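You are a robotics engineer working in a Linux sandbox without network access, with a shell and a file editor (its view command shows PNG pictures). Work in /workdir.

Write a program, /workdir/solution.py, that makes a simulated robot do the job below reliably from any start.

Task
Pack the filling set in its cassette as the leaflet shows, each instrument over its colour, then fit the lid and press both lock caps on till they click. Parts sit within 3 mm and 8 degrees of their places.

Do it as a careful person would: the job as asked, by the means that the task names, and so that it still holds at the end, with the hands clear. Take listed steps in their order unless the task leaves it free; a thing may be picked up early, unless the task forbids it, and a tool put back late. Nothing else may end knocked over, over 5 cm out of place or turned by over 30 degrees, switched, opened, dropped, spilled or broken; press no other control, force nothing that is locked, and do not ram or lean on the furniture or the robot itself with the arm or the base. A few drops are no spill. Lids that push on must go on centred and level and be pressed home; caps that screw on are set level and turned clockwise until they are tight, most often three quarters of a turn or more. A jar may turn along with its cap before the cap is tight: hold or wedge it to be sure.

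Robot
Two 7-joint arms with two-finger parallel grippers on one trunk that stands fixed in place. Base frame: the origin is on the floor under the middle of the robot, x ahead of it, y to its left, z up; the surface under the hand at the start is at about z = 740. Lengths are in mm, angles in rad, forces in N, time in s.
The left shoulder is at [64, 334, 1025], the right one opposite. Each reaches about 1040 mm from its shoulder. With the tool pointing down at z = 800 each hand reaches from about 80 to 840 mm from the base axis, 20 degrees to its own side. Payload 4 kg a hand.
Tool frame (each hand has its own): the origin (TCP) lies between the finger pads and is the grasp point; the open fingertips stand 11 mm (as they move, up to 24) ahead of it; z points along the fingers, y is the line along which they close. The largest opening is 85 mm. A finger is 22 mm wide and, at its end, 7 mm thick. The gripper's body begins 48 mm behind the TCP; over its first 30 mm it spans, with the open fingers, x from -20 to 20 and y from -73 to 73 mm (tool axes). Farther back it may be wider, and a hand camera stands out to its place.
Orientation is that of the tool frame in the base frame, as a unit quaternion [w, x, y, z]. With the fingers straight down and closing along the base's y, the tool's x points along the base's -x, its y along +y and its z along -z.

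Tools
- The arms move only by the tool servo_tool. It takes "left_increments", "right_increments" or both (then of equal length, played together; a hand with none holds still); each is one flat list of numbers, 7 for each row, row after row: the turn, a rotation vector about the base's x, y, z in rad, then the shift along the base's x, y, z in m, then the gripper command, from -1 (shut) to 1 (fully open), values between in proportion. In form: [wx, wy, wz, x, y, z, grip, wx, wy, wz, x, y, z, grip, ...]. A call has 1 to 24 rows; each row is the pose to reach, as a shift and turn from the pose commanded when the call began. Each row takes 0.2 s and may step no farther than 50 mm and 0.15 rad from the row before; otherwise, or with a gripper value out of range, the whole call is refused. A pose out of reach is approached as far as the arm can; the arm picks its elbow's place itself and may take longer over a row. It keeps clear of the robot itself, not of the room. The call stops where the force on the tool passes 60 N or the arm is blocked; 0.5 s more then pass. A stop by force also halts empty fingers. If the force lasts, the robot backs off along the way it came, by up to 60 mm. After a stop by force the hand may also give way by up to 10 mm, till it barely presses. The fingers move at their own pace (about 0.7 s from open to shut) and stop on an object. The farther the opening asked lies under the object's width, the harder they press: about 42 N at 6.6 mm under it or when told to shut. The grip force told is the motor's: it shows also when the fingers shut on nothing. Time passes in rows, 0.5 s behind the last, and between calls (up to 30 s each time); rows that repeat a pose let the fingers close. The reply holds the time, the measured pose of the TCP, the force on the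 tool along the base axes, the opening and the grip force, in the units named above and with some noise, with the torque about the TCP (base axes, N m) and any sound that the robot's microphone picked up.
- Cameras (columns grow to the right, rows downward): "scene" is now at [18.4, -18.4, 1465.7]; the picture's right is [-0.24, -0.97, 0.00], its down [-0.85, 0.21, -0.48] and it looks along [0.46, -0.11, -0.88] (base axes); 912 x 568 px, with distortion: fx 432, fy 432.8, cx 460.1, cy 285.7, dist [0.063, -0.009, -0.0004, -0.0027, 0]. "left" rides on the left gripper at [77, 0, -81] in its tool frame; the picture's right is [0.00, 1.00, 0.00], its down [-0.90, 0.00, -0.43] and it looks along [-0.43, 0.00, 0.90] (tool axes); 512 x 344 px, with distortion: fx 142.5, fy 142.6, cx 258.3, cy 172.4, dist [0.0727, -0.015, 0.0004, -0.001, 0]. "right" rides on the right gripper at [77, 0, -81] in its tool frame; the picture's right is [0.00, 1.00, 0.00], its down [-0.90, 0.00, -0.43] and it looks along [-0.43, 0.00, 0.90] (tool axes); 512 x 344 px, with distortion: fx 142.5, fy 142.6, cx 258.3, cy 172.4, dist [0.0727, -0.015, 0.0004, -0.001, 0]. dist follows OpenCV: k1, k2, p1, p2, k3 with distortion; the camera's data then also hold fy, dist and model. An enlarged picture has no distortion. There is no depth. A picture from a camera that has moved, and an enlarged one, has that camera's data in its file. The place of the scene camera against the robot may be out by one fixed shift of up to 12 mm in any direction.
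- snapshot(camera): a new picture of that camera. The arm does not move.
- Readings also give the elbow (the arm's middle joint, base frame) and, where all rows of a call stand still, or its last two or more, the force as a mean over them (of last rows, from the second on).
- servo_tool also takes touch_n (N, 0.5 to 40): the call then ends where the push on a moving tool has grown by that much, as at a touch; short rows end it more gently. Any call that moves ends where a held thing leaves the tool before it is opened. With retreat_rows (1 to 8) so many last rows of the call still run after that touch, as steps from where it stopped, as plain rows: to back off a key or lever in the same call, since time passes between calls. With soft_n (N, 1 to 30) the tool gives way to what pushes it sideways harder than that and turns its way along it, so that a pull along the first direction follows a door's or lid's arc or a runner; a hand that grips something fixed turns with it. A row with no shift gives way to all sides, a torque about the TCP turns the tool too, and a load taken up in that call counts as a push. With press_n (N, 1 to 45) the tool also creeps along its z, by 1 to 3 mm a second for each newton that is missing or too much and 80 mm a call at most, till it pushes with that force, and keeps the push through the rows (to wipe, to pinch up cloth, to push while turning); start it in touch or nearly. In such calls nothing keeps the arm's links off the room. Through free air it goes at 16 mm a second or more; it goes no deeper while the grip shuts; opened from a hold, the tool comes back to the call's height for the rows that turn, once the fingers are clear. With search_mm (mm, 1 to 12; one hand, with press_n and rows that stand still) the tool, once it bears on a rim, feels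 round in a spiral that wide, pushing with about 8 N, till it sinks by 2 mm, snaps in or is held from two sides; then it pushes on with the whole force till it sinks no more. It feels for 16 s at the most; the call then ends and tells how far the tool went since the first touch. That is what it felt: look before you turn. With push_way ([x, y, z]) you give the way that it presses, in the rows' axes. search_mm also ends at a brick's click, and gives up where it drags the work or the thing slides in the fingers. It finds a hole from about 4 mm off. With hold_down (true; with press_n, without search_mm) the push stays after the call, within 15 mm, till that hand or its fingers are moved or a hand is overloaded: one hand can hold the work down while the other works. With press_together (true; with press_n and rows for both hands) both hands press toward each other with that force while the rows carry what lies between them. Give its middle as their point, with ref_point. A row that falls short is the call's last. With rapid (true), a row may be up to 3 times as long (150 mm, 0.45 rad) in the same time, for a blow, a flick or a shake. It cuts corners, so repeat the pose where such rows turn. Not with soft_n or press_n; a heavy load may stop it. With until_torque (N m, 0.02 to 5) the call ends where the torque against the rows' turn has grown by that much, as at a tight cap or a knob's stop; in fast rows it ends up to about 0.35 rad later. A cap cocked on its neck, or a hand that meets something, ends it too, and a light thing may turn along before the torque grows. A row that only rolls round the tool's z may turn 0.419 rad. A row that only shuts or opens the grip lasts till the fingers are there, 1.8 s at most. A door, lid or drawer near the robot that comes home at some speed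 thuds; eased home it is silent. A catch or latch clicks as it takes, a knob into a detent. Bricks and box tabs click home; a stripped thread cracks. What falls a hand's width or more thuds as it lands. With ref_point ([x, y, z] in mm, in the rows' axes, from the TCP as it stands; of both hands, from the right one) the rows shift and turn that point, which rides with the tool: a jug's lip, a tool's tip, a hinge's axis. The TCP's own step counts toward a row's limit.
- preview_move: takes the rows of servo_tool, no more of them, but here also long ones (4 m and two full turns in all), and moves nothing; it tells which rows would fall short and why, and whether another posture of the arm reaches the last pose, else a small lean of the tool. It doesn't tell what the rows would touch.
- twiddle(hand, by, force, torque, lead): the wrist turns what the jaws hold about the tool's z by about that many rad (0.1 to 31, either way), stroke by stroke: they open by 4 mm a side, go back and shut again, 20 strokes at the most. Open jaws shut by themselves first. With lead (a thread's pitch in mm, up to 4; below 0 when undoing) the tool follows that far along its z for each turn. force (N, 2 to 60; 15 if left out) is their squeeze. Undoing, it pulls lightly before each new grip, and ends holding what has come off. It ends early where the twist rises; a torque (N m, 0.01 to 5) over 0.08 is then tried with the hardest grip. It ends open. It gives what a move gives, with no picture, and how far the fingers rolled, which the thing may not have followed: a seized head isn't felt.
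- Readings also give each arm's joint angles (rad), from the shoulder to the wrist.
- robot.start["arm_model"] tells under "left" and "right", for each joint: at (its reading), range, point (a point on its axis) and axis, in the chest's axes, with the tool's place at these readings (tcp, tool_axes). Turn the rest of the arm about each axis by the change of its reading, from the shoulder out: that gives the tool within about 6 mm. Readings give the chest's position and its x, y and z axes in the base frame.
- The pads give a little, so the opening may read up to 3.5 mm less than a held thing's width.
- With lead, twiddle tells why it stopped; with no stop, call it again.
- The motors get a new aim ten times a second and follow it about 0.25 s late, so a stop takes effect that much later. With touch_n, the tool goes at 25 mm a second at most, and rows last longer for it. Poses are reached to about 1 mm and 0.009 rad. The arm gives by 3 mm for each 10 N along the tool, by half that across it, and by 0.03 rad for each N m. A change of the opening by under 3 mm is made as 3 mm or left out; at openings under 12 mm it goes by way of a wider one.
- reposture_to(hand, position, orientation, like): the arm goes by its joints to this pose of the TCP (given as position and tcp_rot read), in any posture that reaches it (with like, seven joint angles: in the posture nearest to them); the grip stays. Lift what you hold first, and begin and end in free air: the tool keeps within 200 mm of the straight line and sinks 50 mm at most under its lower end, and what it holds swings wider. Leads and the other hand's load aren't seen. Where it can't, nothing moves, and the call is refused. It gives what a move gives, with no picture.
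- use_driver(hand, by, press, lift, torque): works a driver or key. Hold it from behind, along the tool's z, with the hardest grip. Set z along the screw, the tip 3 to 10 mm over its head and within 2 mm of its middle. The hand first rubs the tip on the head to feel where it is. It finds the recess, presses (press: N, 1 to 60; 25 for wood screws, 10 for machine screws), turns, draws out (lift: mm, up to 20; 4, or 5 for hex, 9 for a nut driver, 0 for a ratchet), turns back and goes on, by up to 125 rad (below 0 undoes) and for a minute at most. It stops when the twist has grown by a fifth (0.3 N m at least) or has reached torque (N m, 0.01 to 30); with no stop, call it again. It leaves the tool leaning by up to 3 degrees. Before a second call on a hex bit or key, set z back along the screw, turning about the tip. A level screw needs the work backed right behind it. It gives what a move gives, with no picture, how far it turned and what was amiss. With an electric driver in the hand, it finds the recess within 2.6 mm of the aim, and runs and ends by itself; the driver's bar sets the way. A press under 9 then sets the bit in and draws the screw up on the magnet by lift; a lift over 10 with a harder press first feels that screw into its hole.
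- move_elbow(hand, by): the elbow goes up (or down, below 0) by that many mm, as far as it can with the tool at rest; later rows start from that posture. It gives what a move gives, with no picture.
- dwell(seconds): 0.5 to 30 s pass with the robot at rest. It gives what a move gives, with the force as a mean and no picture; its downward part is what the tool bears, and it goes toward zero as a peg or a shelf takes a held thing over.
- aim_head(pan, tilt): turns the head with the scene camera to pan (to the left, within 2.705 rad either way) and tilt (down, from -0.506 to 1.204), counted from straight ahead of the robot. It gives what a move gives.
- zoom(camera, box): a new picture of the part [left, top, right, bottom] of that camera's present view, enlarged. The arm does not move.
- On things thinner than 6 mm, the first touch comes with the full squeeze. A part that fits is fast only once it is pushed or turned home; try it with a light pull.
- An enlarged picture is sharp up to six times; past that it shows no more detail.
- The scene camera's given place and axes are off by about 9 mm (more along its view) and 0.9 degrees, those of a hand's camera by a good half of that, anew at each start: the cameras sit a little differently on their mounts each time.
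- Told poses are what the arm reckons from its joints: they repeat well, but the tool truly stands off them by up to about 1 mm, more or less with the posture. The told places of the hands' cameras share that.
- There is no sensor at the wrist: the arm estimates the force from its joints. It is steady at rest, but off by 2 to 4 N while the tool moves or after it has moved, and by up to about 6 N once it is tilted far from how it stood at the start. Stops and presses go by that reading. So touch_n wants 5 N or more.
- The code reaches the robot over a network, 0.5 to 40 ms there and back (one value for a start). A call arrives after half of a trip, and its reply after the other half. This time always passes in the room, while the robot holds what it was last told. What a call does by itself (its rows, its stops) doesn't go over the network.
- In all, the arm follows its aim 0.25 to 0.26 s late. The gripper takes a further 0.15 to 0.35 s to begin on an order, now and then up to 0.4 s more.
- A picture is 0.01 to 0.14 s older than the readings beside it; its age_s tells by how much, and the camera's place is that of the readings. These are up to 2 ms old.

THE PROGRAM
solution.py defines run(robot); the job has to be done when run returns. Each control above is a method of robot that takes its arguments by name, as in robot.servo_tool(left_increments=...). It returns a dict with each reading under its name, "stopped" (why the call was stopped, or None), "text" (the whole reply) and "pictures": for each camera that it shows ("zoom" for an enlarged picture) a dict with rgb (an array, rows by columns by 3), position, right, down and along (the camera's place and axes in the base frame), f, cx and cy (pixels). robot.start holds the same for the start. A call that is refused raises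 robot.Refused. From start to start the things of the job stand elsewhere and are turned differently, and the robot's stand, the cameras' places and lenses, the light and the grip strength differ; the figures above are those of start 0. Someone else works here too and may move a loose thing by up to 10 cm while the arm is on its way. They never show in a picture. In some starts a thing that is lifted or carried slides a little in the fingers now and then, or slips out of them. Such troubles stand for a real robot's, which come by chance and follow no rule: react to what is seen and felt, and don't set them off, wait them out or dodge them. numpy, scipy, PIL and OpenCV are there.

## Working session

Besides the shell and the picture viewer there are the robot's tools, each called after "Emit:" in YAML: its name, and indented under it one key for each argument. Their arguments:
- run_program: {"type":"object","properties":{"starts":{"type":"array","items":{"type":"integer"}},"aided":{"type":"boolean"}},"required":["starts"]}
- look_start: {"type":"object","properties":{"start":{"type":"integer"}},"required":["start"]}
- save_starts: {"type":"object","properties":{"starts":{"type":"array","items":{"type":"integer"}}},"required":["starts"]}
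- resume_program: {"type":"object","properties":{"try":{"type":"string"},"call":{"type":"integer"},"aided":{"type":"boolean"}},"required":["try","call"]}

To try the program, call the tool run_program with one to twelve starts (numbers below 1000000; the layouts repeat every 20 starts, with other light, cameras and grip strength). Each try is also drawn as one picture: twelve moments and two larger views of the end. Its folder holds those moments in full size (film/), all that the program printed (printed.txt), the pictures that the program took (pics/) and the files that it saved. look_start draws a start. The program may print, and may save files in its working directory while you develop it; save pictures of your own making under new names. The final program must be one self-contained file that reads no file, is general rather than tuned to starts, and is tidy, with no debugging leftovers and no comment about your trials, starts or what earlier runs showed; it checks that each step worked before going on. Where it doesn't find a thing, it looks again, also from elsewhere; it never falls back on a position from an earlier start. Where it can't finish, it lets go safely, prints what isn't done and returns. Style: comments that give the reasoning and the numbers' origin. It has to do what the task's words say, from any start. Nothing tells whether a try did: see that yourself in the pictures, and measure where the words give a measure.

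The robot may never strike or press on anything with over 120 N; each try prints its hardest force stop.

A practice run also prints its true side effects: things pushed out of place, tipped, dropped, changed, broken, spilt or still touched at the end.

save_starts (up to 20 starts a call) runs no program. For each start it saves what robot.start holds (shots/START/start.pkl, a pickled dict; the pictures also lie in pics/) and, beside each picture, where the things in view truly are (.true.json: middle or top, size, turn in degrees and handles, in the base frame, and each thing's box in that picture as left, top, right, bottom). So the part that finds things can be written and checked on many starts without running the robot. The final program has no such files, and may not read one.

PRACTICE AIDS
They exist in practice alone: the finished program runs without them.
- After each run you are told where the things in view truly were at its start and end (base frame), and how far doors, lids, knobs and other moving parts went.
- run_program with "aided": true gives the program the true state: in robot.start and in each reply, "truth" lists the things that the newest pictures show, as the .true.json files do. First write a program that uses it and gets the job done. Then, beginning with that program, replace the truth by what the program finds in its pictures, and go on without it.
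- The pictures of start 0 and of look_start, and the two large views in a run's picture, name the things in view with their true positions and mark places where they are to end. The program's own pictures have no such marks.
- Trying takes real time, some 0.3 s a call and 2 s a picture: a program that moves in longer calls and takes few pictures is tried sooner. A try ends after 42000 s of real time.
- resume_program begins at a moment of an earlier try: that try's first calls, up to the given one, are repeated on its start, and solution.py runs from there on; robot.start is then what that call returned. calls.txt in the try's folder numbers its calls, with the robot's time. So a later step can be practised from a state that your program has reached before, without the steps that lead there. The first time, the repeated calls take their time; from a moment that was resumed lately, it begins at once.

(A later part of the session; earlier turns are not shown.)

Emit:
run_program:
  starts: [160,162,164,165,166,167,169,171,172,173,176,178]
  aided: false

```text
start 160: the program ran to its end; ended at 1658 s after 1500 calls; force stops 0; side effects: none; picture: runs/034_start160/film.png
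truly, at the start (base frame, mm): small bur holder middle [341.0, -150.0, 762.0], turned -90.0 degrees; small steel pot middle [257.0, -253.0, 762.0], turned -164.0 degrees; indicator card middle [291.0, -150.0, 762.0], turned -90.0 degrees; notched rack middle [338.0, -30.0, 759.0], turned 0.0 degrees; notched rack middle [288.0, -30.0, 759.0], turned 0.0 degrees; red handled mirror middle [361.0, -341.0, 763.0], turned -90.0 degrees; orange handled probe middle [451.0, -340.0, 763.0], turned -90.0 degrees; yellow handled probe middle [540.0, -340.0, 763.0], turned -90.0 degrees; green handled excavator middle [316.0, -327.0, 763.0], turned -90.0 degrees; blue handled plugger middle [496.0, -327.0, 763.0], turned -90.0 degrees; purple handled burnisher middle [406.0, -327.0, 763.0], turned -90.0 degrees; slotted steel lid middle [449.0, 153.0, 760.0], turned 0.0 degrees; lock cap middle [288.0, 185.0, 757.0], turned -90.0 degrees; lock cap middle [289.0, 149.0, 757.0], turned 113.0 degrees; work board middle [416.0, -85.0, 751.0], turned -90.0 degrees; filling set cassette middle [474.0, -85.0, 771.0], turned -90.0 degrees
truly, at the end (base frame, mm): small bur holder middle [509.0, -232.0, 765.0], turned -102.0 degrees; small steel pot middle [486.0, -349.0, 765.0], turned -25.0 degrees; indicator card middle [497.0, -292.0, 765.0], turned -101.0 degrees; notched rack middle [400.0, -309.0, 762.0], turned -101.0 degrees; notched rack middle [416.0, -227.0, 762.0], turned -101.0 degrees; red handled mirror middle [345.0, -276.0, 766.0], turned -101.0 degrees; orange handled probe middle [369.0, -279.0, 766.0], turned -101.0 degrees; yellow handled probe middle [392.0, -281.0, 766.0], turned -101.0 degrees; green handled excavator middle [419.0, -275.0, 766.0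], turned -101.0 degrees; blue handled plugger middle [442.0, -279.0, 766.0], turned -101.0 degrees; purple handled burnisher middle [466.0, -281.0, 766.0], turned -101.0 degrees; slotted steel lid middle [476.0, -86.0, 786.0], turned -89.0 degrees; lock cap middle [293.0, 31.0, 757.0], turned -101.0 degrees; lock cap middle [287.0, -4.0, 757.0], turned 102.0 degrees; filling set cassette middle [423.0, -271.0, 771.0], turned -101.0 degrees; work board middle [367.0, -259.0, 751.0], turned -101.0 degrees
Stopped: the lid won't go into its place
Not done: lid, lock cap, lock cap

start 162: the program ran to its end; ended at 689 s after 594 calls; force stops 0; side effects: none; picture: runs/034_start162/film.png
truly, at the start (base frame, mm): small bur holder middle [341.0, -50.0, 762.0], turned -90.0 degrees; small steel pot middle [277.0, -137.0, 762.0], turned -26.0 degrees; indicator card middle [291.0, -50.0, 762.0], turned -90.0 degrees; notched rack middle [338.0, 70.0, 759.0], turned 0.0 degrees; notched rack middle [288.0, 70.0, 759.0], turned 0.0 degrees; red handled mirror middle [361.0, -241.0, 763.0], turned -90.0 degrees; orange handled probe middle [451.0, -240.0, 763.0], turned -90.0 degrees; yellow handled probe middle [540.0, -239.0, 763.0], turned -90.0 degrees; green handled excavator middle [316.0, -227.0, 763.0], turned -90.0 degrees; blue handled plugger middle [496.0, -227.0, 763.0], turned -90.0 degrees; purple handled burnisher middle [406.0, -227.0, 763.0], turned -90.0 degrees; slotted steel lid middle [449.0, 253.0, 760.0], turned 0.0 degrees; lock cap middle [288.0, 285.0, 757.0], turned -90.0 degrees; lock cap middle [288.0, 215.0, 757.0], turned -90.0 degrees; filling set cassette middle [474.0, 15.0, 771.0], turned -90.0 degrees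; leaflet middle [695.0, -9.0, 873.0], turned -90.0 degrees
truly, at the end (base frame, mm): small bur holder middle [551.0, 71.0, 765.0], turned -90.0 degrees; small steel pot middle [552.0, -49.0, 765.0], turned 34.0 degrees; indicator card middle [551.0, 10.0, 765.0], turned -90.0 degrees; notched rack middle [460.0, 58.0, 762.0], turned -90.0 degrees; notched rack middle [460.0, -26.0, 762.0], turned 90.0 degrees; red handled mirror middle [400.0, 2.0, 766.0], turned -90.0 degrees; orange handled probe middle [424.0, 2.0, 766.0], turned -90.0 degrees; yellow handled probe middle [447.0, 4.0, 766.0], turned -90.0 degrees; green handled excavator middle [472.0, 16.0, 766.0], turned -90.0 degrees; blue handled plugger middle [496.0, 16.0, 766.0], turned -90.0 degrees; purple handled burnisher middle [520.0, 16.0, 766.0], turned -90.0 degrees; slotted steel lid middle [474.0, 16.0, 790.0], turned -90.0 degrees; lock cap middle [475.0, 127.0, 791.0], turned -61.0 degrees; lock cap middle [475.0, -95.0, 791.0], turned -31.0 degrees; orange t-shirt middle [725.0, 420.0, 779.0], its own corners (two of the hem, then the upper outer ends) [[644.0, 425.0, 746.0], [720.0, 443.0, 745.0], [741.0, 322.0, 745.0], [664.0, 493.0, 747.0]], the middle of its top edge [817.0, 368.0, 746.0], 17% lying open; linen tub middle [716.0, 410.0, 782.0], turned -90.0 degrees
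The set is packed and locked.

start 164: the program ran to its end; ended at 583 s after 486 calls; force stops 0; side effects: none; picture: runs/034_start164/film.png
truly, at the start (base frame, mm): small bur holder middle [441.0, -150.0, 762.0], turned -90.0 degrees; small steel pot middle [371.0, -273.0, 762.0], turned 43.0 degrees; indicator card middle [391.0, -150.0, 762.0], turned -90.0 degrees; notched rack middle [438.0, -30.0, 759.0], turned 0.0 degrees; notched rack middle [388.0, -30.0, 759.0], turned 0.0 degrees; red handled mirror middle [461.0, -341.0, 763.0], turned -90.0 degrees; orange handled probe middle [551.0, -340.0, 763.0], turned -90.0 degrees; yellow handled probe middle [640.0, -340.0, 763.0], turned -90.0 degrees; green handled excavator middle [416.0, -327.0, 763.0], turned -90.0 degrees; blue handled plugger middle [596.0, -327.0, 763.0], turned -90.0 degrees; purple handled burnisher middle [506.0, -327.0, 763.0], turned -90.0 degrees; slotted steel lid middle [549.0, 153.0, 760.0], turned 0.0 degrees; lock cap middle [390.0, 150.0, 757.0], turned -42.0 degrees; lock cap middle [385.0, 75.0, 757.0], turned -170.0 degrees; work board middle [516.0, -85.0, 751.0], turned -90.0 degrees; filling set cassette middle [574.0, -85.0, 771.0], turned -90.0 degrees
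truly, at the end (base frame, mm): small bur holder middle [652.0, -29.0, 765.0], turned -90.0 degrees; small steel pot middle [651.0, -148.0, 765.0], turned 42.0 degrees; indicator card middle [651.0, -91.0, 765.0], turned -90.0 degrees; notched rack middle [560.0, -43.0, 762.0], turned -90.0 degrees; notched rack middle [560.0, -126.0, 762.0], turned -90.0 degrees; red handled mirror middle [500.0, -98.0, 766.0], turned -90.0 degrees; orange handled probe middle [524.0, -98.0, 766.0], turned -90.0 degrees; yellow handled probe middle [546.0, -97.0, 766.0], turned -90.0 degrees; green handled excavator middle [572.0, -85.0, 766.0], turned -90.0 degrees; blue handled plugger middle [596.0, -85.0, 766.0], turned -90.0 degrees; purple handled burnisher middle [620.0, -85.0, 766.0], turned -90.0 degrees; slotted steel lid middle [575.0, -85.0, 790.0], turned -90.0 degrees; lock cap middle [575.0, 26.0, 791.0], turned -44.0 degrees; lock cap middle [574.0, -196.0, 791.0], turned 154.0 degrees; linen tub middle [816.0, 310.0, 782.0], turned -90.0 degrees; orange t-shirt middle [825.0, 320.0, 779.0], its own corners (two of the hem, then the upper outer ends) [[744.0, 325.0, 746.0], [820.0, 343.0, 745.0], [841.0, 222.0, 745.0], [764.0, 393.0, 747.0]], the middle of its top edge [917.0, 267.0, 746.0], 17% lying open
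The set is packed and locked.

start 165: the program ran to its end; ended at 699 s after 561 calls; force stops 0; side effects: none; picture: runs/034_start165/film.png
truly, at the start (base frame, mm): small bur holder middle [391.0, -50.0, 762.0], turned -90.0 degrees; small steel pot middle [510.0, -137.0, 762.0], turned -26.0 degrees; indicator card middle [341.0, -50.0, 762.0], turned -90.0 degrees; notched rack middle [388.0, 70.0, 759.0], turned 0.0 degrees; notched rack middle [329.0, 59.0, 759.0], turned 10.0 degrees; red handled mirror middle [411.0, -241.0, 763.0], turned -90.0 degrees; orange handled probe middle [501.0, -240.0, 763.0], turned -90.0 degrees; yellow handled probe middle [590.0, -239.0, 763.0], turned -90.0 degrees; green handled excavator middle [366.0, -227.0, 763.0], turned -90.0 degrees; blue handled plugger middle [546.0, -227.0, 763.0], turned -90.0 degrees; purple handled burnisher middle [456.0, -227.0, 763.0], turned -90.0 degrees; slotted steel lid middle [499.0, 253.0, 760.0], turned 0.0 degrees; lock cap middle [327.0, 255.0, 757.0], turned -105.0 degrees; lock cap middle [338.0, 215.0, 757.0], turned -90.0 degrees; filling set cassette middle [524.0, 15.0, 771.0], turned -90.0 degrees; work board middle [466.0, 15.0, 751.0], turned -90.0 degrees
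truly, at the end (base frame, mm): small bur holder middle [487.0, 4.0, 775.0], turned -90.0 degrees; small steel pot middle [601.0, -48.0, 765.0], turned -56.0 degrees; indicator card middle [601.0, 9.0, 765.0], turned -90.0 degrees; notched rack middle [508.0, -26.0, 762.0], turned -90.0 degrees; notched rack middle [508.0, 58.0, 762.0], turned -90.0 degrees; red handled mirror middle [449.0, 1.0, 766.0], turned -90.0 degrees; orange handled probe middle [472.0, 2.0, 766.0], turned -90.0 degrees; yellow handled probe middle [495.0, 3.0, 766.0], turned -90.0 degrees; green handled excavator middle [520.0, 16.0, 766.0], turned -90.0 degrees; blue handled plugger middle [544.0, 15.0, 766.0], turned -90.0 degrees; purple handled burnisher middle [569.0, 16.0, 766.0], turned -90.0 degrees; slotted steel lid middle [499.0, 253.0, 760.0], turned 0.0 degrees; lock cap middle [327.0, 255.0, 757.0], turned -105.0 degrees; lock cap middle [338.0, 215.0, 757.0], turned -90.0 degrees; orange t-shirt middle [775.0, 420.0, 779.0], its own corners (two of the hem, then the upper outer ends) [[694.0, 425.0, 746.0], [770.0, 443.0, 745.0], [791.0, 322.0, 745.0], [714.0, 493.0, 747.0]], the middle of its top edge [867.0, 368.0, 746.0], 17% lying open; linen tub middle [766.0, 410.0, 782.0], turned -90.0 degrees
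Stopped: the bur holder is not to be seen
Not done: bur holder, lid, lock cap, lock cap

start 166: the program ran to its end; ended at 1846 s after 1441 calls; force stops 0; side effects: none; picture: runs/034_start166/film.png
truly, at the start (base frame, mm): small bur holder middle [391.0, -50.0, 762.0], turned -90.0 degrees; small steel pot middle [318.0, -170.0, 762.0], turned 2.0 degrees; indicator card middle [341.0, -50.0, 762.0], turned -90.0 degrees; notched rack middle [388.0, 70.0, 759.0], turned 0.0 degrees; notched rack middle [338.0, 70.0, 759.0], turned 0.0 degrees; red handled mirror middle [411.0, -241.0, 763.0], turned -90.0 degrees; orange handled probe middle [501.0, -240.0, 763.0], turned -90.0 degrees; yellow handled probe middle [590.0, -239.0, 763.0], turned -90.0 degrees; green handled excavator middle [366.0, -227.0, 763.0], turned -90.0 degrees; blue handled plugger middle [546.0, -227.0, 763.0], turned -90.0 degrees; purple handled burnisher middle [456.0, -227.0, 763.0], turned -90.0 degrees; slotted steel lid middle [499.0, 253.0, 760.0], turned 0.0 degrees; lock cap middle [353.0, 223.0, 757.0], turned 4.0 degrees; lock cap middle [340.0, 172.0, 757.0], turned -148.0 degrees; filling set cassette middle [524.0, 15.0, 771.0], turned -90.0 degrees; work board middle [466.0, 15.0, 751.0], turned -90.0 degrees
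truly, at the end (base frame, mm): small bur holder middle [391.0, -50.0, 762.0], turned -90.0 degrees; small steel pot middle [318.0, -170.0, 762.0], turned 2.0 degrees; indicator card middle [341.0, -50.0, 762.0], turned -90.0 degrees; notched rack middle [509.0, -27.0, 762.0], turned -90.0 degrees; notched rack middle [472.0, -320.0, 759.0], turned 90.0 degrees; red handled mirror middle [411.0, -241.0, 763.0], turned -90.0 degrees; orange handled probe middle [501.0, -240.0, 763.0], turned -90.0 degrees; yellow handled probe middle [590.0, -239.0, 763.0], turned -90.0 degrees; green handled excavator middle [366.0, -227.0, 763.0], turned -90.0 degrees; blue handled plugger middle [546.0, -227.0, 763.0], turned -90.0 degrees; purple handled burnisher middle [456.0, -227.0, 763.0], turned -90.0 degrees; slotted steel lid middle [499.0, 253.0, 760.0], turned 0.0 degrees; lock cap middle [353.0, 223.0, 757.0], turned 4.0 degrees; lock cap middle [340.0, 172.0, 757.0], turned -148.0 degrees; orange t-shirt middle [775.0, 420.0, 779.0], its own corners (two of the hem, then the upper outer ends) [[694.0, 425.0, 746.0], [770.0, 443.0, 745.0], [791.0, 322.0, 745.0], [714.0, 493.0, 747.0]], the middle of its top edge [867.0, 368.0, 746.0], 17% lying open; linen tub middle [766.0, 410.0, 782.0], turned -90.0 degrees
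Stopped: the notched rack is not to be seen
Not done: notched rack, red instrument, orange instrument, yellow instrument, green instrument, blue instrument, purple instrument, card, pot, bur holder, lid, lock cap, lock cap

start 167: the program ran to its end; ended at 596 s after 484 calls; force stops 0; side effects: none; picture: runs/034_start167/film.png
truly, at the start (base frame, mm): small bur holder middle [391.0, -150.0, 762.0], turned -90.0 degrees; small steel pot middle [320.0, -203.0, 762.0], turned -23.0 degrees; indicator card middle [341.0, -150.0, 762.0], turned -90.0 degrees; notched rack middle [388.0, -30.0, 759.0], turned 0.0 degrees; notched rack middle [338.0, -30.0, 759.0], turned 0.0 degrees; red handled mirror middle [411.0, -341.0, 763.0], turned -90.0 degrees; orange handled probe middle [501.0, -340.0, 763.0], turned -90.0 degrees; yellow handled probe middle [590.0, -339.0, 763.0], turned -90.0 degrees; green handled excavator middle [366.0, -327.0, 763.0], turned -90.0 degrees; blue handled plugger middle [546.0, -327.0, 763.0], turned -90.0 degrees; purple handled burnisher middle [456.0, -327.0, 763.0], turned -90.0 degrees; slotted steel lid middle [499.0, 153.0, 760.0], turned 0.0 degrees; lock cap middle [338.0, 185.0, 757.0], turned -90.0 degrees; lock cap middle [331.0, 143.0, 757.0], turned 14.0 degrees; filling set cassette middle [524.0, -85.0, 771.0], turned -90.0 degrees; work board middle [466.0, -85.0, 751.0], turned -90.0 degrees
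truly, at the end (base frame, mm): small bur holder middle [601.0, -29.0, 765.0], turned -90.0 degrees; small steel pot middle [601.0, -148.0, 765.0], turned 98.0 degrees; indicator card middle [601.0, -90.0, 765.0], turned -90.0 degrees; notched rack middle [509.0, -42.0, 762.0], turned -90.0 degrees; notched rack middle [509.0, -126.0, 762.0], turned -90.0 degrees; red handled mirror middle [449.0, -99.0, 766.0], turned -90.0 degrees; orange handled probe middle [473.0, -98.0, 766.0], turned -90.0 degrees; yellow handled probe middle [496.0, -97.0, 766.0], turned -90.0 degrees; green handled excavator middle [521.0, -85.0, 766.0], turned -90.0 degrees; blue handled plugger middle [545.0, -85.0, 766.0], turned -90.0 degrees; purple handled burnisher middle [569.0, -85.0, 766.0], turned -90.0 degrees; slotted steel lid middle [524.0, -84.0, 790.0], turned -90.0 degrees; lock cap middle [524.0, -195.0, 791.0], turned -120.0 degrees; lock cap middle [524.0, 27.0, 791.0], turned 14.0 degrees; orange t-shirt middle [775.0, 320.0, 779.0], its own corners (two of the hem, then the upper outer ends) [[694.0, 325.0, 746.0], [770.0, 343.0, 745.0], [791.0, 222.0, 745.0], [714.0, 393.0, 747.0]], the middle of its top edge [867.0, 268.0, 746.0], 17% lying open; linen tub middle [766.0, 310.0, 782.0], turned -90.0 degrees
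The set is packed and locked.

start 169: the program ran to its end; ended at 616 s after 504 calls; force stops 0; side effects: none; picture: runs/034_start169/film.png
truly, at the start (base frame, mm): small bur holder middle [333.0, -137.0, 762.0], turned -75.0 degrees; small steel pot middle [260.0, -135.0, 762.0], turned 161.0 degrees; indicator card middle [291.0, -100.0, 762.0], turned -90.0 degrees; notched rack middle [338.0, 20.0, 759.0], turned 0.0 degrees; notched rack middle [288.0, 20.0, 759.0], turned 0.0 degrees; red handled mirror middle [361.0, -291.0, 763.0], turned -90.0 degrees; orange handled probe middle [451.0, -290.0, 763.0], turned -90.0 degrees; yellow handled probe middle [540.0, -289.0, 763.0], turned -90.0 degrees; green handled excavator middle [316.0, -277.0, 763.0], turned -90.0 degrees; blue handled plugger middle [496.0, -277.0, 763.0], turned -90.0 degrees; purple handled burnisher middle [406.0, -277.0, 763.0], turned -90.0 degrees; slotted steel lid middle [449.0, 203.0, 760.0], turned 0.0 degrees; lock cap middle [304.0, 232.0, 757.0], turned 13.0 degrees; lock cap middle [288.0, 165.0, 757.0], turned -90.0 degrees; filling set cassette middle [474.0, -35.0, 771.0], turned -90.0 degrees; work board middle [416.0, -35.0, 751.0], turned -90.0 degrees
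truly, at the end (base frame, mm): small bur holder middle [552.0, 21.0, 765.0], turned -90.0 degrees; small steel pot middle [551.0, -98.0, 765.0], turned -78.0 degrees; indicator card middle [551.0, -40.0, 765.0], turned -90.0 degrees; notched rack middle [460.0, -76.0, 762.0], turned -90.0 degrees; notched rack middle [460.0, 8.0, 762.0], turned -90.0 degrees; red handled mirror middle [400.0, -49.0, 766.0], turned -90.0 degrees; orange handled probe middle [424.0, -48.0, 766.0], turned -90.0 degrees; yellow handled probe middle [446.0, -47.0, 766.0], turned -90.0 degrees; green handled excavator middle [472.0, -35.0, 766.0], turned -90.0 degrees; blue handled plugger middle [496.0, -35.0, 766.0], turned -90.0 degrees; purple handled burnisher middle [520.0, -34.0, 766.0], turned -90.0 degrees; slotted steel lid middle [475.0, -35.0, 790.0], turned -90.0 degrees; lock cap middle [475.0, -145.0, 791.0], turned 71.0 degrees; lock cap middle [474.0, 77.0, 791.0], turned -71.0 degrees; orange t-shirt middle [725.0, 370.0, 779.0], its own corners (two of the hem, then the upper outer ends) [[644.0, 375.0, 746.0], [720.0, 393.0, 745.0], [741.0, 272.0, 745.0], [664.0, 443.0, 747.0]], the middle of its top edge [817.0, 318.0, 746.0], 17% lying open; linen tub middle [716.0, 360.0, 782.0], turned -90.0 degrees
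The set is packed and locked.

start 171: the program ran to its end; ended at 653 s after 537 calls; force stops 0; side effects: none; picture: runs/034_start171/film.png
truly, at the start (base frame, mm): small bur holder middle [341.0, -100.0, 762.0], turned -90.0 degrees; small steel pot middle [370.0, -198.0, 762.0], turned 0.0 degrees; indicator card middle [291.0, -100.0, 762.0], turned -90.0 degrees; notched rack middle [338.0, 20.0, 759.0], turned 0.0 degrees; notched rack middle [288.0, 20.0, 759.0], turned 0.0 degrees; red handled mirror middle [361.0, -291.0, 763.0], turned -90.0 degrees; orange handled probe middle [451.0, -290.0, 763.0], turned -90.0 degrees; yellow handled probe middle [540.0, -289.0, 763.0], turned -90.0 degrees; green handled excavator middle [316.0, -277.0, 763.0], turned -90.0 degrees; blue handled plugger middle [496.0, -277.0, 763.0], turned -90.0 degrees; purple handled burnisher middle [406.0, -277.0, 763.0], turned -90.0 degrees; slotted steel lid middle [449.0, 203.0, 760.0], turned 0.0 degrees; lock cap middle [288.0, 235.0, 757.0], turned -90.0 degrees; lock cap middle [288.0, 165.0, 757.0], turned -90.0 degrees; filling set cassette middle [474.0, -35.0, 771.0], turned -90.0 degrees; work board middle [416.0, -35.0, 751.0], turned -90.0 degrees
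truly, at the end (base frame, mm): small bur holder middle [551.0, 21.0, 765.0], turned -90.0 degrees; small steel pot middle [552.0, -98.0, 765.0], turned -32.0 degrees; indicator card middle [551.0, -41.0, 765.0], turned -90.0 degrees; notched rack middle [459.0, -77.0, 762.0], turned -90.0 degrees; notched rack middle [459.0, 7.0, 762.0], turned -90.0 degrees; red handled mirror middle [400.0, -49.0, 766.0], turned -90.0 degrees; orange handled probe middle [423.0, -48.0, 766.0], turned -90.0 degrees; yellow handled probe middle [446.0, -47.0, 766.0], turned -90.0 degrees; green handled excavator middle [471.0, -35.0, 766.0], turned -90.0 degrees; blue handled plugger middle [495.0, -35.0, 766.0], turned -90.0 degrees; purple handled burnisher middle [519.0, -35.0, 766.0], turned -90.0 degrees; slotted steel lid middle [475.0, -35.0, 790.0], turned -90.0 degrees; lock cap middle [474.0, 76.0, 791.0], turned -30.0 degrees; lock cap middle [475.0, -146.0, 791.0], turned -45.0 degrees; orange t-shirt middle [725.0, 370.0, 779.0], its own corners (two of the hem, then the upper outer ends) [[644.0, 375.0, 746.0], [720.0, 393.0, 745.0], [741.0, 272.0, 745.0], [664.0, 443.0, 747.0]], the middle of its top edge [817.0, 318.0, 746.0], 17% lying open; linen tub middle [716.0, 360.0, 782.0], turned -90.0 degrees
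The set is packed and locked.

start 172: the program ran to its end; ended at 671 s after 543 calls; force stops 0; side effects: none; picture: runs/034_start172/film.png
truly, at the start (base frame, mm): small bur holder middle [341.0, -100.0, 762.0], turned -90.0 degrees; small steel pot middle [265.0, -195.0, 762.0], turned 45.0 degrees; indicator card middle [291.0, -100.0, 762.0], turned -90.0 degrees; notched rack middle [338.0, 20.0, 759.0], turned 0.0 degrees; notched rack middle [288.0, 20.0, 759.0], turned 0.0 degrees; red handled mirror middle [361.0, -291.0, 763.0], turned -90.0 degrees; orange handled probe middle [451.0, -290.0, 763.0], turned -90.0 degrees; yellow handled probe middle [540.0, -289.0, 763.0], turned -90.0 degrees; green handled excavator middle [316.0, -277.0, 763.0], turned -90.0 degrees; blue handled plugger middle [496.0, -277.0, 763.0], turned -90.0 degrees; purple handled burnisher middle [406.0, -277.0, 763.0], turned -90.0 degrees; slotted steel lid middle [449.0, 203.0, 760.0], turned 0.0 degrees; lock cap middle [288.0, 235.0, 757.0], turned -90.0 degrees; lock cap middle [299.0, 144.0, 757.0], turned -95.0 degrees; filling set cassette middle [474.0, -35.0, 771.0], turned -90.0 degrees; work board middle [416.0, -35.0, 751.0], turned -90.0 degrees
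truly, at the end (base frame, mm): small bur holder middle [551.0, 21.0, 765.0], turned -90.0 degrees; small steel pot middle [551.0, -98.0, 765.0], turned 165.0 degrees; indicator card middle [551.0, -41.0, 765.0], turned -90.0 degrees; notched rack middle [459.0, 8.0, 762.0], turned -90.0 degrees; notched rack middle [459.0, -76.0, 762.0], turned -90.0 degrees; red handled mirror middle [399.0, -49.0, 766.0], turned -90.0 degrees; orange handled probe middle [423.0, -48.0, 766.0], turned -90.0 degrees; yellow handled probe middle [446.0, -47.0, 766.0], turned -90.0 degrees; green handled excavator middle [471.0, -34.0, 766.0], turned -90.0 degrees; blue handled plugger middle [495.0, -35.0, 766.0], turned -90.0 degrees; purple handled burnisher middle [519.0, -34.0, 766.0], turned -90.0 degrees; slotted steel lid middle [474.0, -34.0, 790.0], turned -90.0 degrees; lock cap middle [474.0, -145.0, 791.0], turned -47.0 degrees; lock cap middle [474.0, 77.0, 791.0], turned -125.0 degrees; orange t-shirt middle [725.0, 370.0, 779.0], its own corners (two of the hem, then the upper outer ends) [[644.0, 375.0, 746.0], [720.0, 393.0, 745.0], [741.0, 272.0, 745.0], [664.0, 443.0, 747.0]], the middle of its top edge [817.0, 318.0, 746.0], 17% lying open; linen tub middle [716.0, 360.0, 782.0], turned -90.0 degrees
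The set is packed and locked.

start 173: the program ran to its end; ended at 586 s after 486 calls; force stops 0; side effects: none; picture: runs/034_start173/film.png
truly, at the start (base frame, mm): small bur holder middle [341.0, -100.0, 762.0], turned -90.0 degrees; small steel pot middle [539.0, -194.0, 762.0], turned 156.0 degrees; indicator card middle [291.0, -100.0, 762.0], turned -90.0 degrees; notched rack middle [338.0, 20.0, 759.0], turned 0.0 degrees; notched rack middle [288.0, 20.0, 759.0], turned 0.0 degrees; red handled mirror middle [361.0, -291.0, 763.0], turned -90.0 degrees; orange handled probe middle [451.0, -290.0, 763.0], turned -90.0 degrees; yellow handled probe middle [540.0, -290.0, 763.0], turned -90.0 degrees; green handled excavator middle [316.0, -277.0, 763.0], turned -90.0 degrees; blue handled plugger middle [496.0, -277.0, 763.0], turned -90.0 degrees; purple handled burnisher middle [406.0, -277.0, 763.0], turned -90.0 degrees; slotted steel lid middle [449.0, 203.0, 760.0], turned 0.0 degrees; lock cap middle [284.0, 119.0, 757.0], turned 93.0 degrees; lock cap middle [297.0, 198.0, 757.0], turned -50.0 degrees; leaflet middle [692.0, -47.0, 873.0], turned -91.0 degrees; filling set cassette middle [474.0, -35.0, 771.0], turned -90.0 degrees
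truly, at the end (base frame, mm): small bur holder middle [552.0, 22.0, 765.0], turned -90.0 degrees; small steel pot middle [551.0, -98.0, 765.0], turned 127.0 degrees; indicator card middle [551.0, -41.0, 765.0], turned -90.0 degrees; notched rack middle [459.0, -76.0, 762.0], turned -90.0 degrees; notched rack middle [459.0, 8.0, 762.0], turned -90.0 degrees; red handled mirror middle [399.0, -48.0, 766.0], turned -90.0 degrees; orange handled probe middle [423.0, -48.0, 766.0], turned -90.0 degrees; yellow handled probe middle [445.0, -47.0, 766.0], turned -90.0 degrees; green handled excavator middle [471.0, -35.0, 766.0], turned -90.0 degrees; blue handled plugger middle [495.0, -34.0, 766.0], turned -90.0 degrees; purple handled burnisher middle [519.0, -35.0, 766.0], turned -90.0 degrees; slotted steel lid middle [475.0, -34.0, 790.0], turned -90.0 degrees; lock cap middle [474.0, -146.0, 791.0], turned 56.0 degrees; lock cap middle [474.0, 76.0, 791.0], turned 10.0 degrees; orange t-shirt middle [725.0, 370.0, 779.0], its own corners (two of the hem, then the upper outer ends) [[644.0, 375.0, 746.0], [720.0, 393.0, 745.0], [741.0, 272.0, 745.0], [664.0, 443.0, 747.0]], the middle of its top edge [817.0, 317.0, 746.0], 17% lying open; linen tub middle [716.0, 360.0, 782.0], turned -90.0 degrees
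The set is packed and locked.

start 176: the program ran to its end; ended at 1541 s after 1336 calls; force stops 0; side effects: set board is still touched; picture: runs/034_start176/film.png
truly, at the start (base frame, mm): small bur holder middle [341.0, -50.0, 762.0], turned -90.0 degrees; small steel pot middle [283.0, -158.0, 762.0], turned -77.0 degrees; indicator card middle [291.0, -50.0, 762.0], turned -90.0 degrees; notched rack middle [338.0, 70.0, 759.0], turned 0.0 degrees; notched rack middle [288.0, 70.0, 759.0], turned 0.0 degrees; red handled mirror middle [361.0, -241.0, 763.0], turned -90.0 degrees; orange handled probe middle [451.0, -240.0, 763.0], turned -90.0 degrees; yellow handled probe middle [540.0, -240.0, 763.0], turned -90.0 degrees; green handled excavator middle [316.0, -227.0, 763.0], turned -90.0 degrees; blue handled plugger middle [496.0, -227.0, 763.0], turned -90.0 degrees; purple handled burnisher middle [406.0, -227.0, 763.0], turned -90.0 degrees; slotted steel lid middle [449.0, 253.0, 760.0], turned 0.0 degrees; lock cap middle [279.0, 262.0, 757.0], turned 93.0 degrees; lock cap middle [288.0, 215.0, 757.0], turned -90.0 degrees; filling set cassette middle [474.0, 15.0, 771.0], turned -90.0 degrees; work board middle [416.0, 15.0, 751.0], turned -90.0 degrees
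truly, at the end (base frame, mm): small bur holder middle [438.0, -73.0, 771.0], turned -75.0 degrees; small steel pot middle [468.0, -188.0, 766.0], turned 122.0 degrees; indicator card middle [454.0, -133.0, 768.0], turned -75.0 degrees; notched rack middle [353.0, -110.0, 769.0], turned -75.0 degrees; notched rack middle [374.0, -191.0, 766.0], turned -75.0 degrees; red handled mirror middle [310.0, -181.0, 770.0], turned -75.0 degrees; orange handled probe middle [333.0, -175.0, 770.0], turned -75.0 degrees; yellow handled probe middle [355.0, -168.0, 770.0], turned -75.0 degrees; green handled excavator middle [376.0, -149.0, 770.0], turned -75.0 degrees; blue handled plugger middle [402.0, -154.0, 769.0], turned -75.0 degrees; purple handled burnisher middle [425.0, -147.0, 769.0], turned -75.0 degrees; slotted steel lid middle [472.0, 15.0, 787.0], turned -89.0 degrees; lock cap middle [296.0, 99.0, 757.0], turned 78.0 degrees; lock cap middle [293.0, 52.0, 757.0], turned -105.0 degrees; work board middle [364.0, -177.0, 751.0], turned -105.0 degrees; filling set cassette middle [378.0, -146.0, 775.0], turned -75.0 degrees
Stopped: the lid won't go into its place
Not done: lid, lock cap, lock cap

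start 178: the program ran to its end; ended at 762 s after 647 calls; force stops 0; side effects: none; picture: runs/034_start178/film.png
truly, at the start (base frame, mm): small bur holder middle [341.0, -100.0, 762.0], turned -90.0 degrees; small steel pot middle [278.0, -185.0, 762.0], turned -110.0 degrees; indicator card middle [291.0, -100.0, 762.0], turned -90.0 degrees; notched rack middle [338.0, 20.0, 759.0], turned 0.0 degrees; notched rack middle [288.0, 20.0, 759.0], turned 0.0 degrees; red handled mirror middle [361.0, -291.0, 763.0], turned -90.0 degrees; orange handled probe middle [451.0, -290.0, 763.0], turned -90.0 degrees; yellow handled probe middle [540.0, -290.0, 763.0], turned -90.0 degrees; green handled excavator middle [316.0, -277.0, 763.0], turned -90.0 degrees; blue handled plugger middle [496.0, -277.0, 763.0], turned -90.0 degrees; purple handled burnisher middle [406.0, -277.0, 763.0], turned -90.0 degrees; slotted steel lid middle [449.0, 203.0, 760.0], turned 0.0 degrees; lock cap middle [288.0, 235.0, 757.0], turned -90.0 degrees; lock cap middle [293.0, 118.0, 757.0], turned -76.0 degrees; filling set cassette middle [474.0, -35.0, 771.0], turned -90.0 degrees; work board middle [416.0, -35.0, 751.0], turned -90.0 degrees
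truly, at the end (base frame, mm): small bur holder middle [551.0, 21.0, 765.0], turned -90.0 degrees; small steel pot middle [551.0, -99.0, 765.0], turned 9.0 degrees; indicator card middle [551.0, -41.0, 765.0], turned -90.0 degrees; notched rack middle [459.0, 8.0, 762.0], turned -90.0 degrees; notched rack middle [459.0, -77.0, 762.0], turned -90.0 degrees; red handled mirror middle [399.0, -49.0, 766.0], turned -90.0 degrees; orange handled probe middle [423.0, -48.0, 766.0], turned -90.0 degrees; yellow handled probe middle [446.0, -48.0, 766.0], turned -90.0 degrees; green handled excavator middle [471.0, -35.0, 766.0], turned -90.0 degrees; blue handled plugger middle [495.0, -36.0, 766.0], turned -90.0 degrees; purple handled burnisher middle [519.0, -34.0, 766.0], turned -90.0 degrees; slotted steel lid middle [474.0, -35.0, 790.0], turned -90.0 degrees; lock cap middle [474.0, -146.0, 791.0], turned -30.0 degrees; lock cap middle [473.0, 76.0, 791.0], turned -107.0 degrees; orange t-shirt middle [725.0, 370.0, 779.0], its own corners (two of the hem, then the upper outer ends) [[644.0, 375.0, 746.0], [720.0, 393.0, 745.0], [741.0, 272.0, 745.0], [664.0, 443.0, 747.0]], the middle of its top edge [817.0, 317.0, 746.0], 17% lying open; linen tub middle [716.0, 360.0, 782.0], turned -90.0 degrees
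The set is packed and locked.
```

```bash
cd /workdir; ls runs | tail -15; cat build.sh; wc -l src/*; ls runs/034_start160 | head -30; wc -l runs/034_start160/log.txt
```

```text
031_start199
032_start121
033_start121
034_start160
034_start162
034_start164
034_start165
034_start166
034_start167
034_start169
034_start171
034_start172
034_start173
034_start176
034_start178
#!/bin/bash
# ./build.sh [final]   env: DROP="rack instr" STATE=runs/../state_N.pkl SEED=n EXTRA=dev/x.py
cd /workdir; cat src/[0-9]_*.py > solution.py
if [ "$1" != final ]; then
  python - >> solution.py <<P
import zlib,base64
s="$STATE"
print("\n_DROP=%r; _SEED=%s; _STATE=%r"%("$DROP".split(),"${SEED:-0}",base64.b64encode(zlib.compress(open(s,'rb').read())).decode() if s else ''))
P
  cat dev/harness.py $EXTRA >> solution.py
fi
python -m py_compile solution.py && rm -rf __pycache__
  222 src/1_geometry.py
  204 src/2_parts.py
  379 src/3_vision.py
  216 src/4_arm.py
   95 src/5_plan.py
  362 src/6_job.py
 1478 total
001_survey.pkl
002_calibrate.pkl
003_calibrate.pkl
004_calibrate.pkl
005_calibrate.pkl
006_inspect.pkl
007_inspect.pkl
008_inspect.pkl
009_inspect.pkl
010_calibrate.pkl
011_calibrate.pkl
012_calibrate.pkl
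013_calibrate.pkl
014_inspect.pkl
015_inspect.pkl
016_inspect.pkl
017_inspect.pkl
018_inspect.pkl
019_inspect.pkl
020_sight_notched.pkl
021_sight_notched.pkl
022_refit_notched.pkl
023_sight_notched.pkl
024_sight_notched.pkl
025_sight_notched.pkl
026_refit_notched.pkl
027_sight_notched.pkl
028_sight_red.pkl
029_sight_red.pkl
030_refit_red.pkl
449 runs/034_start160/log.txt
```

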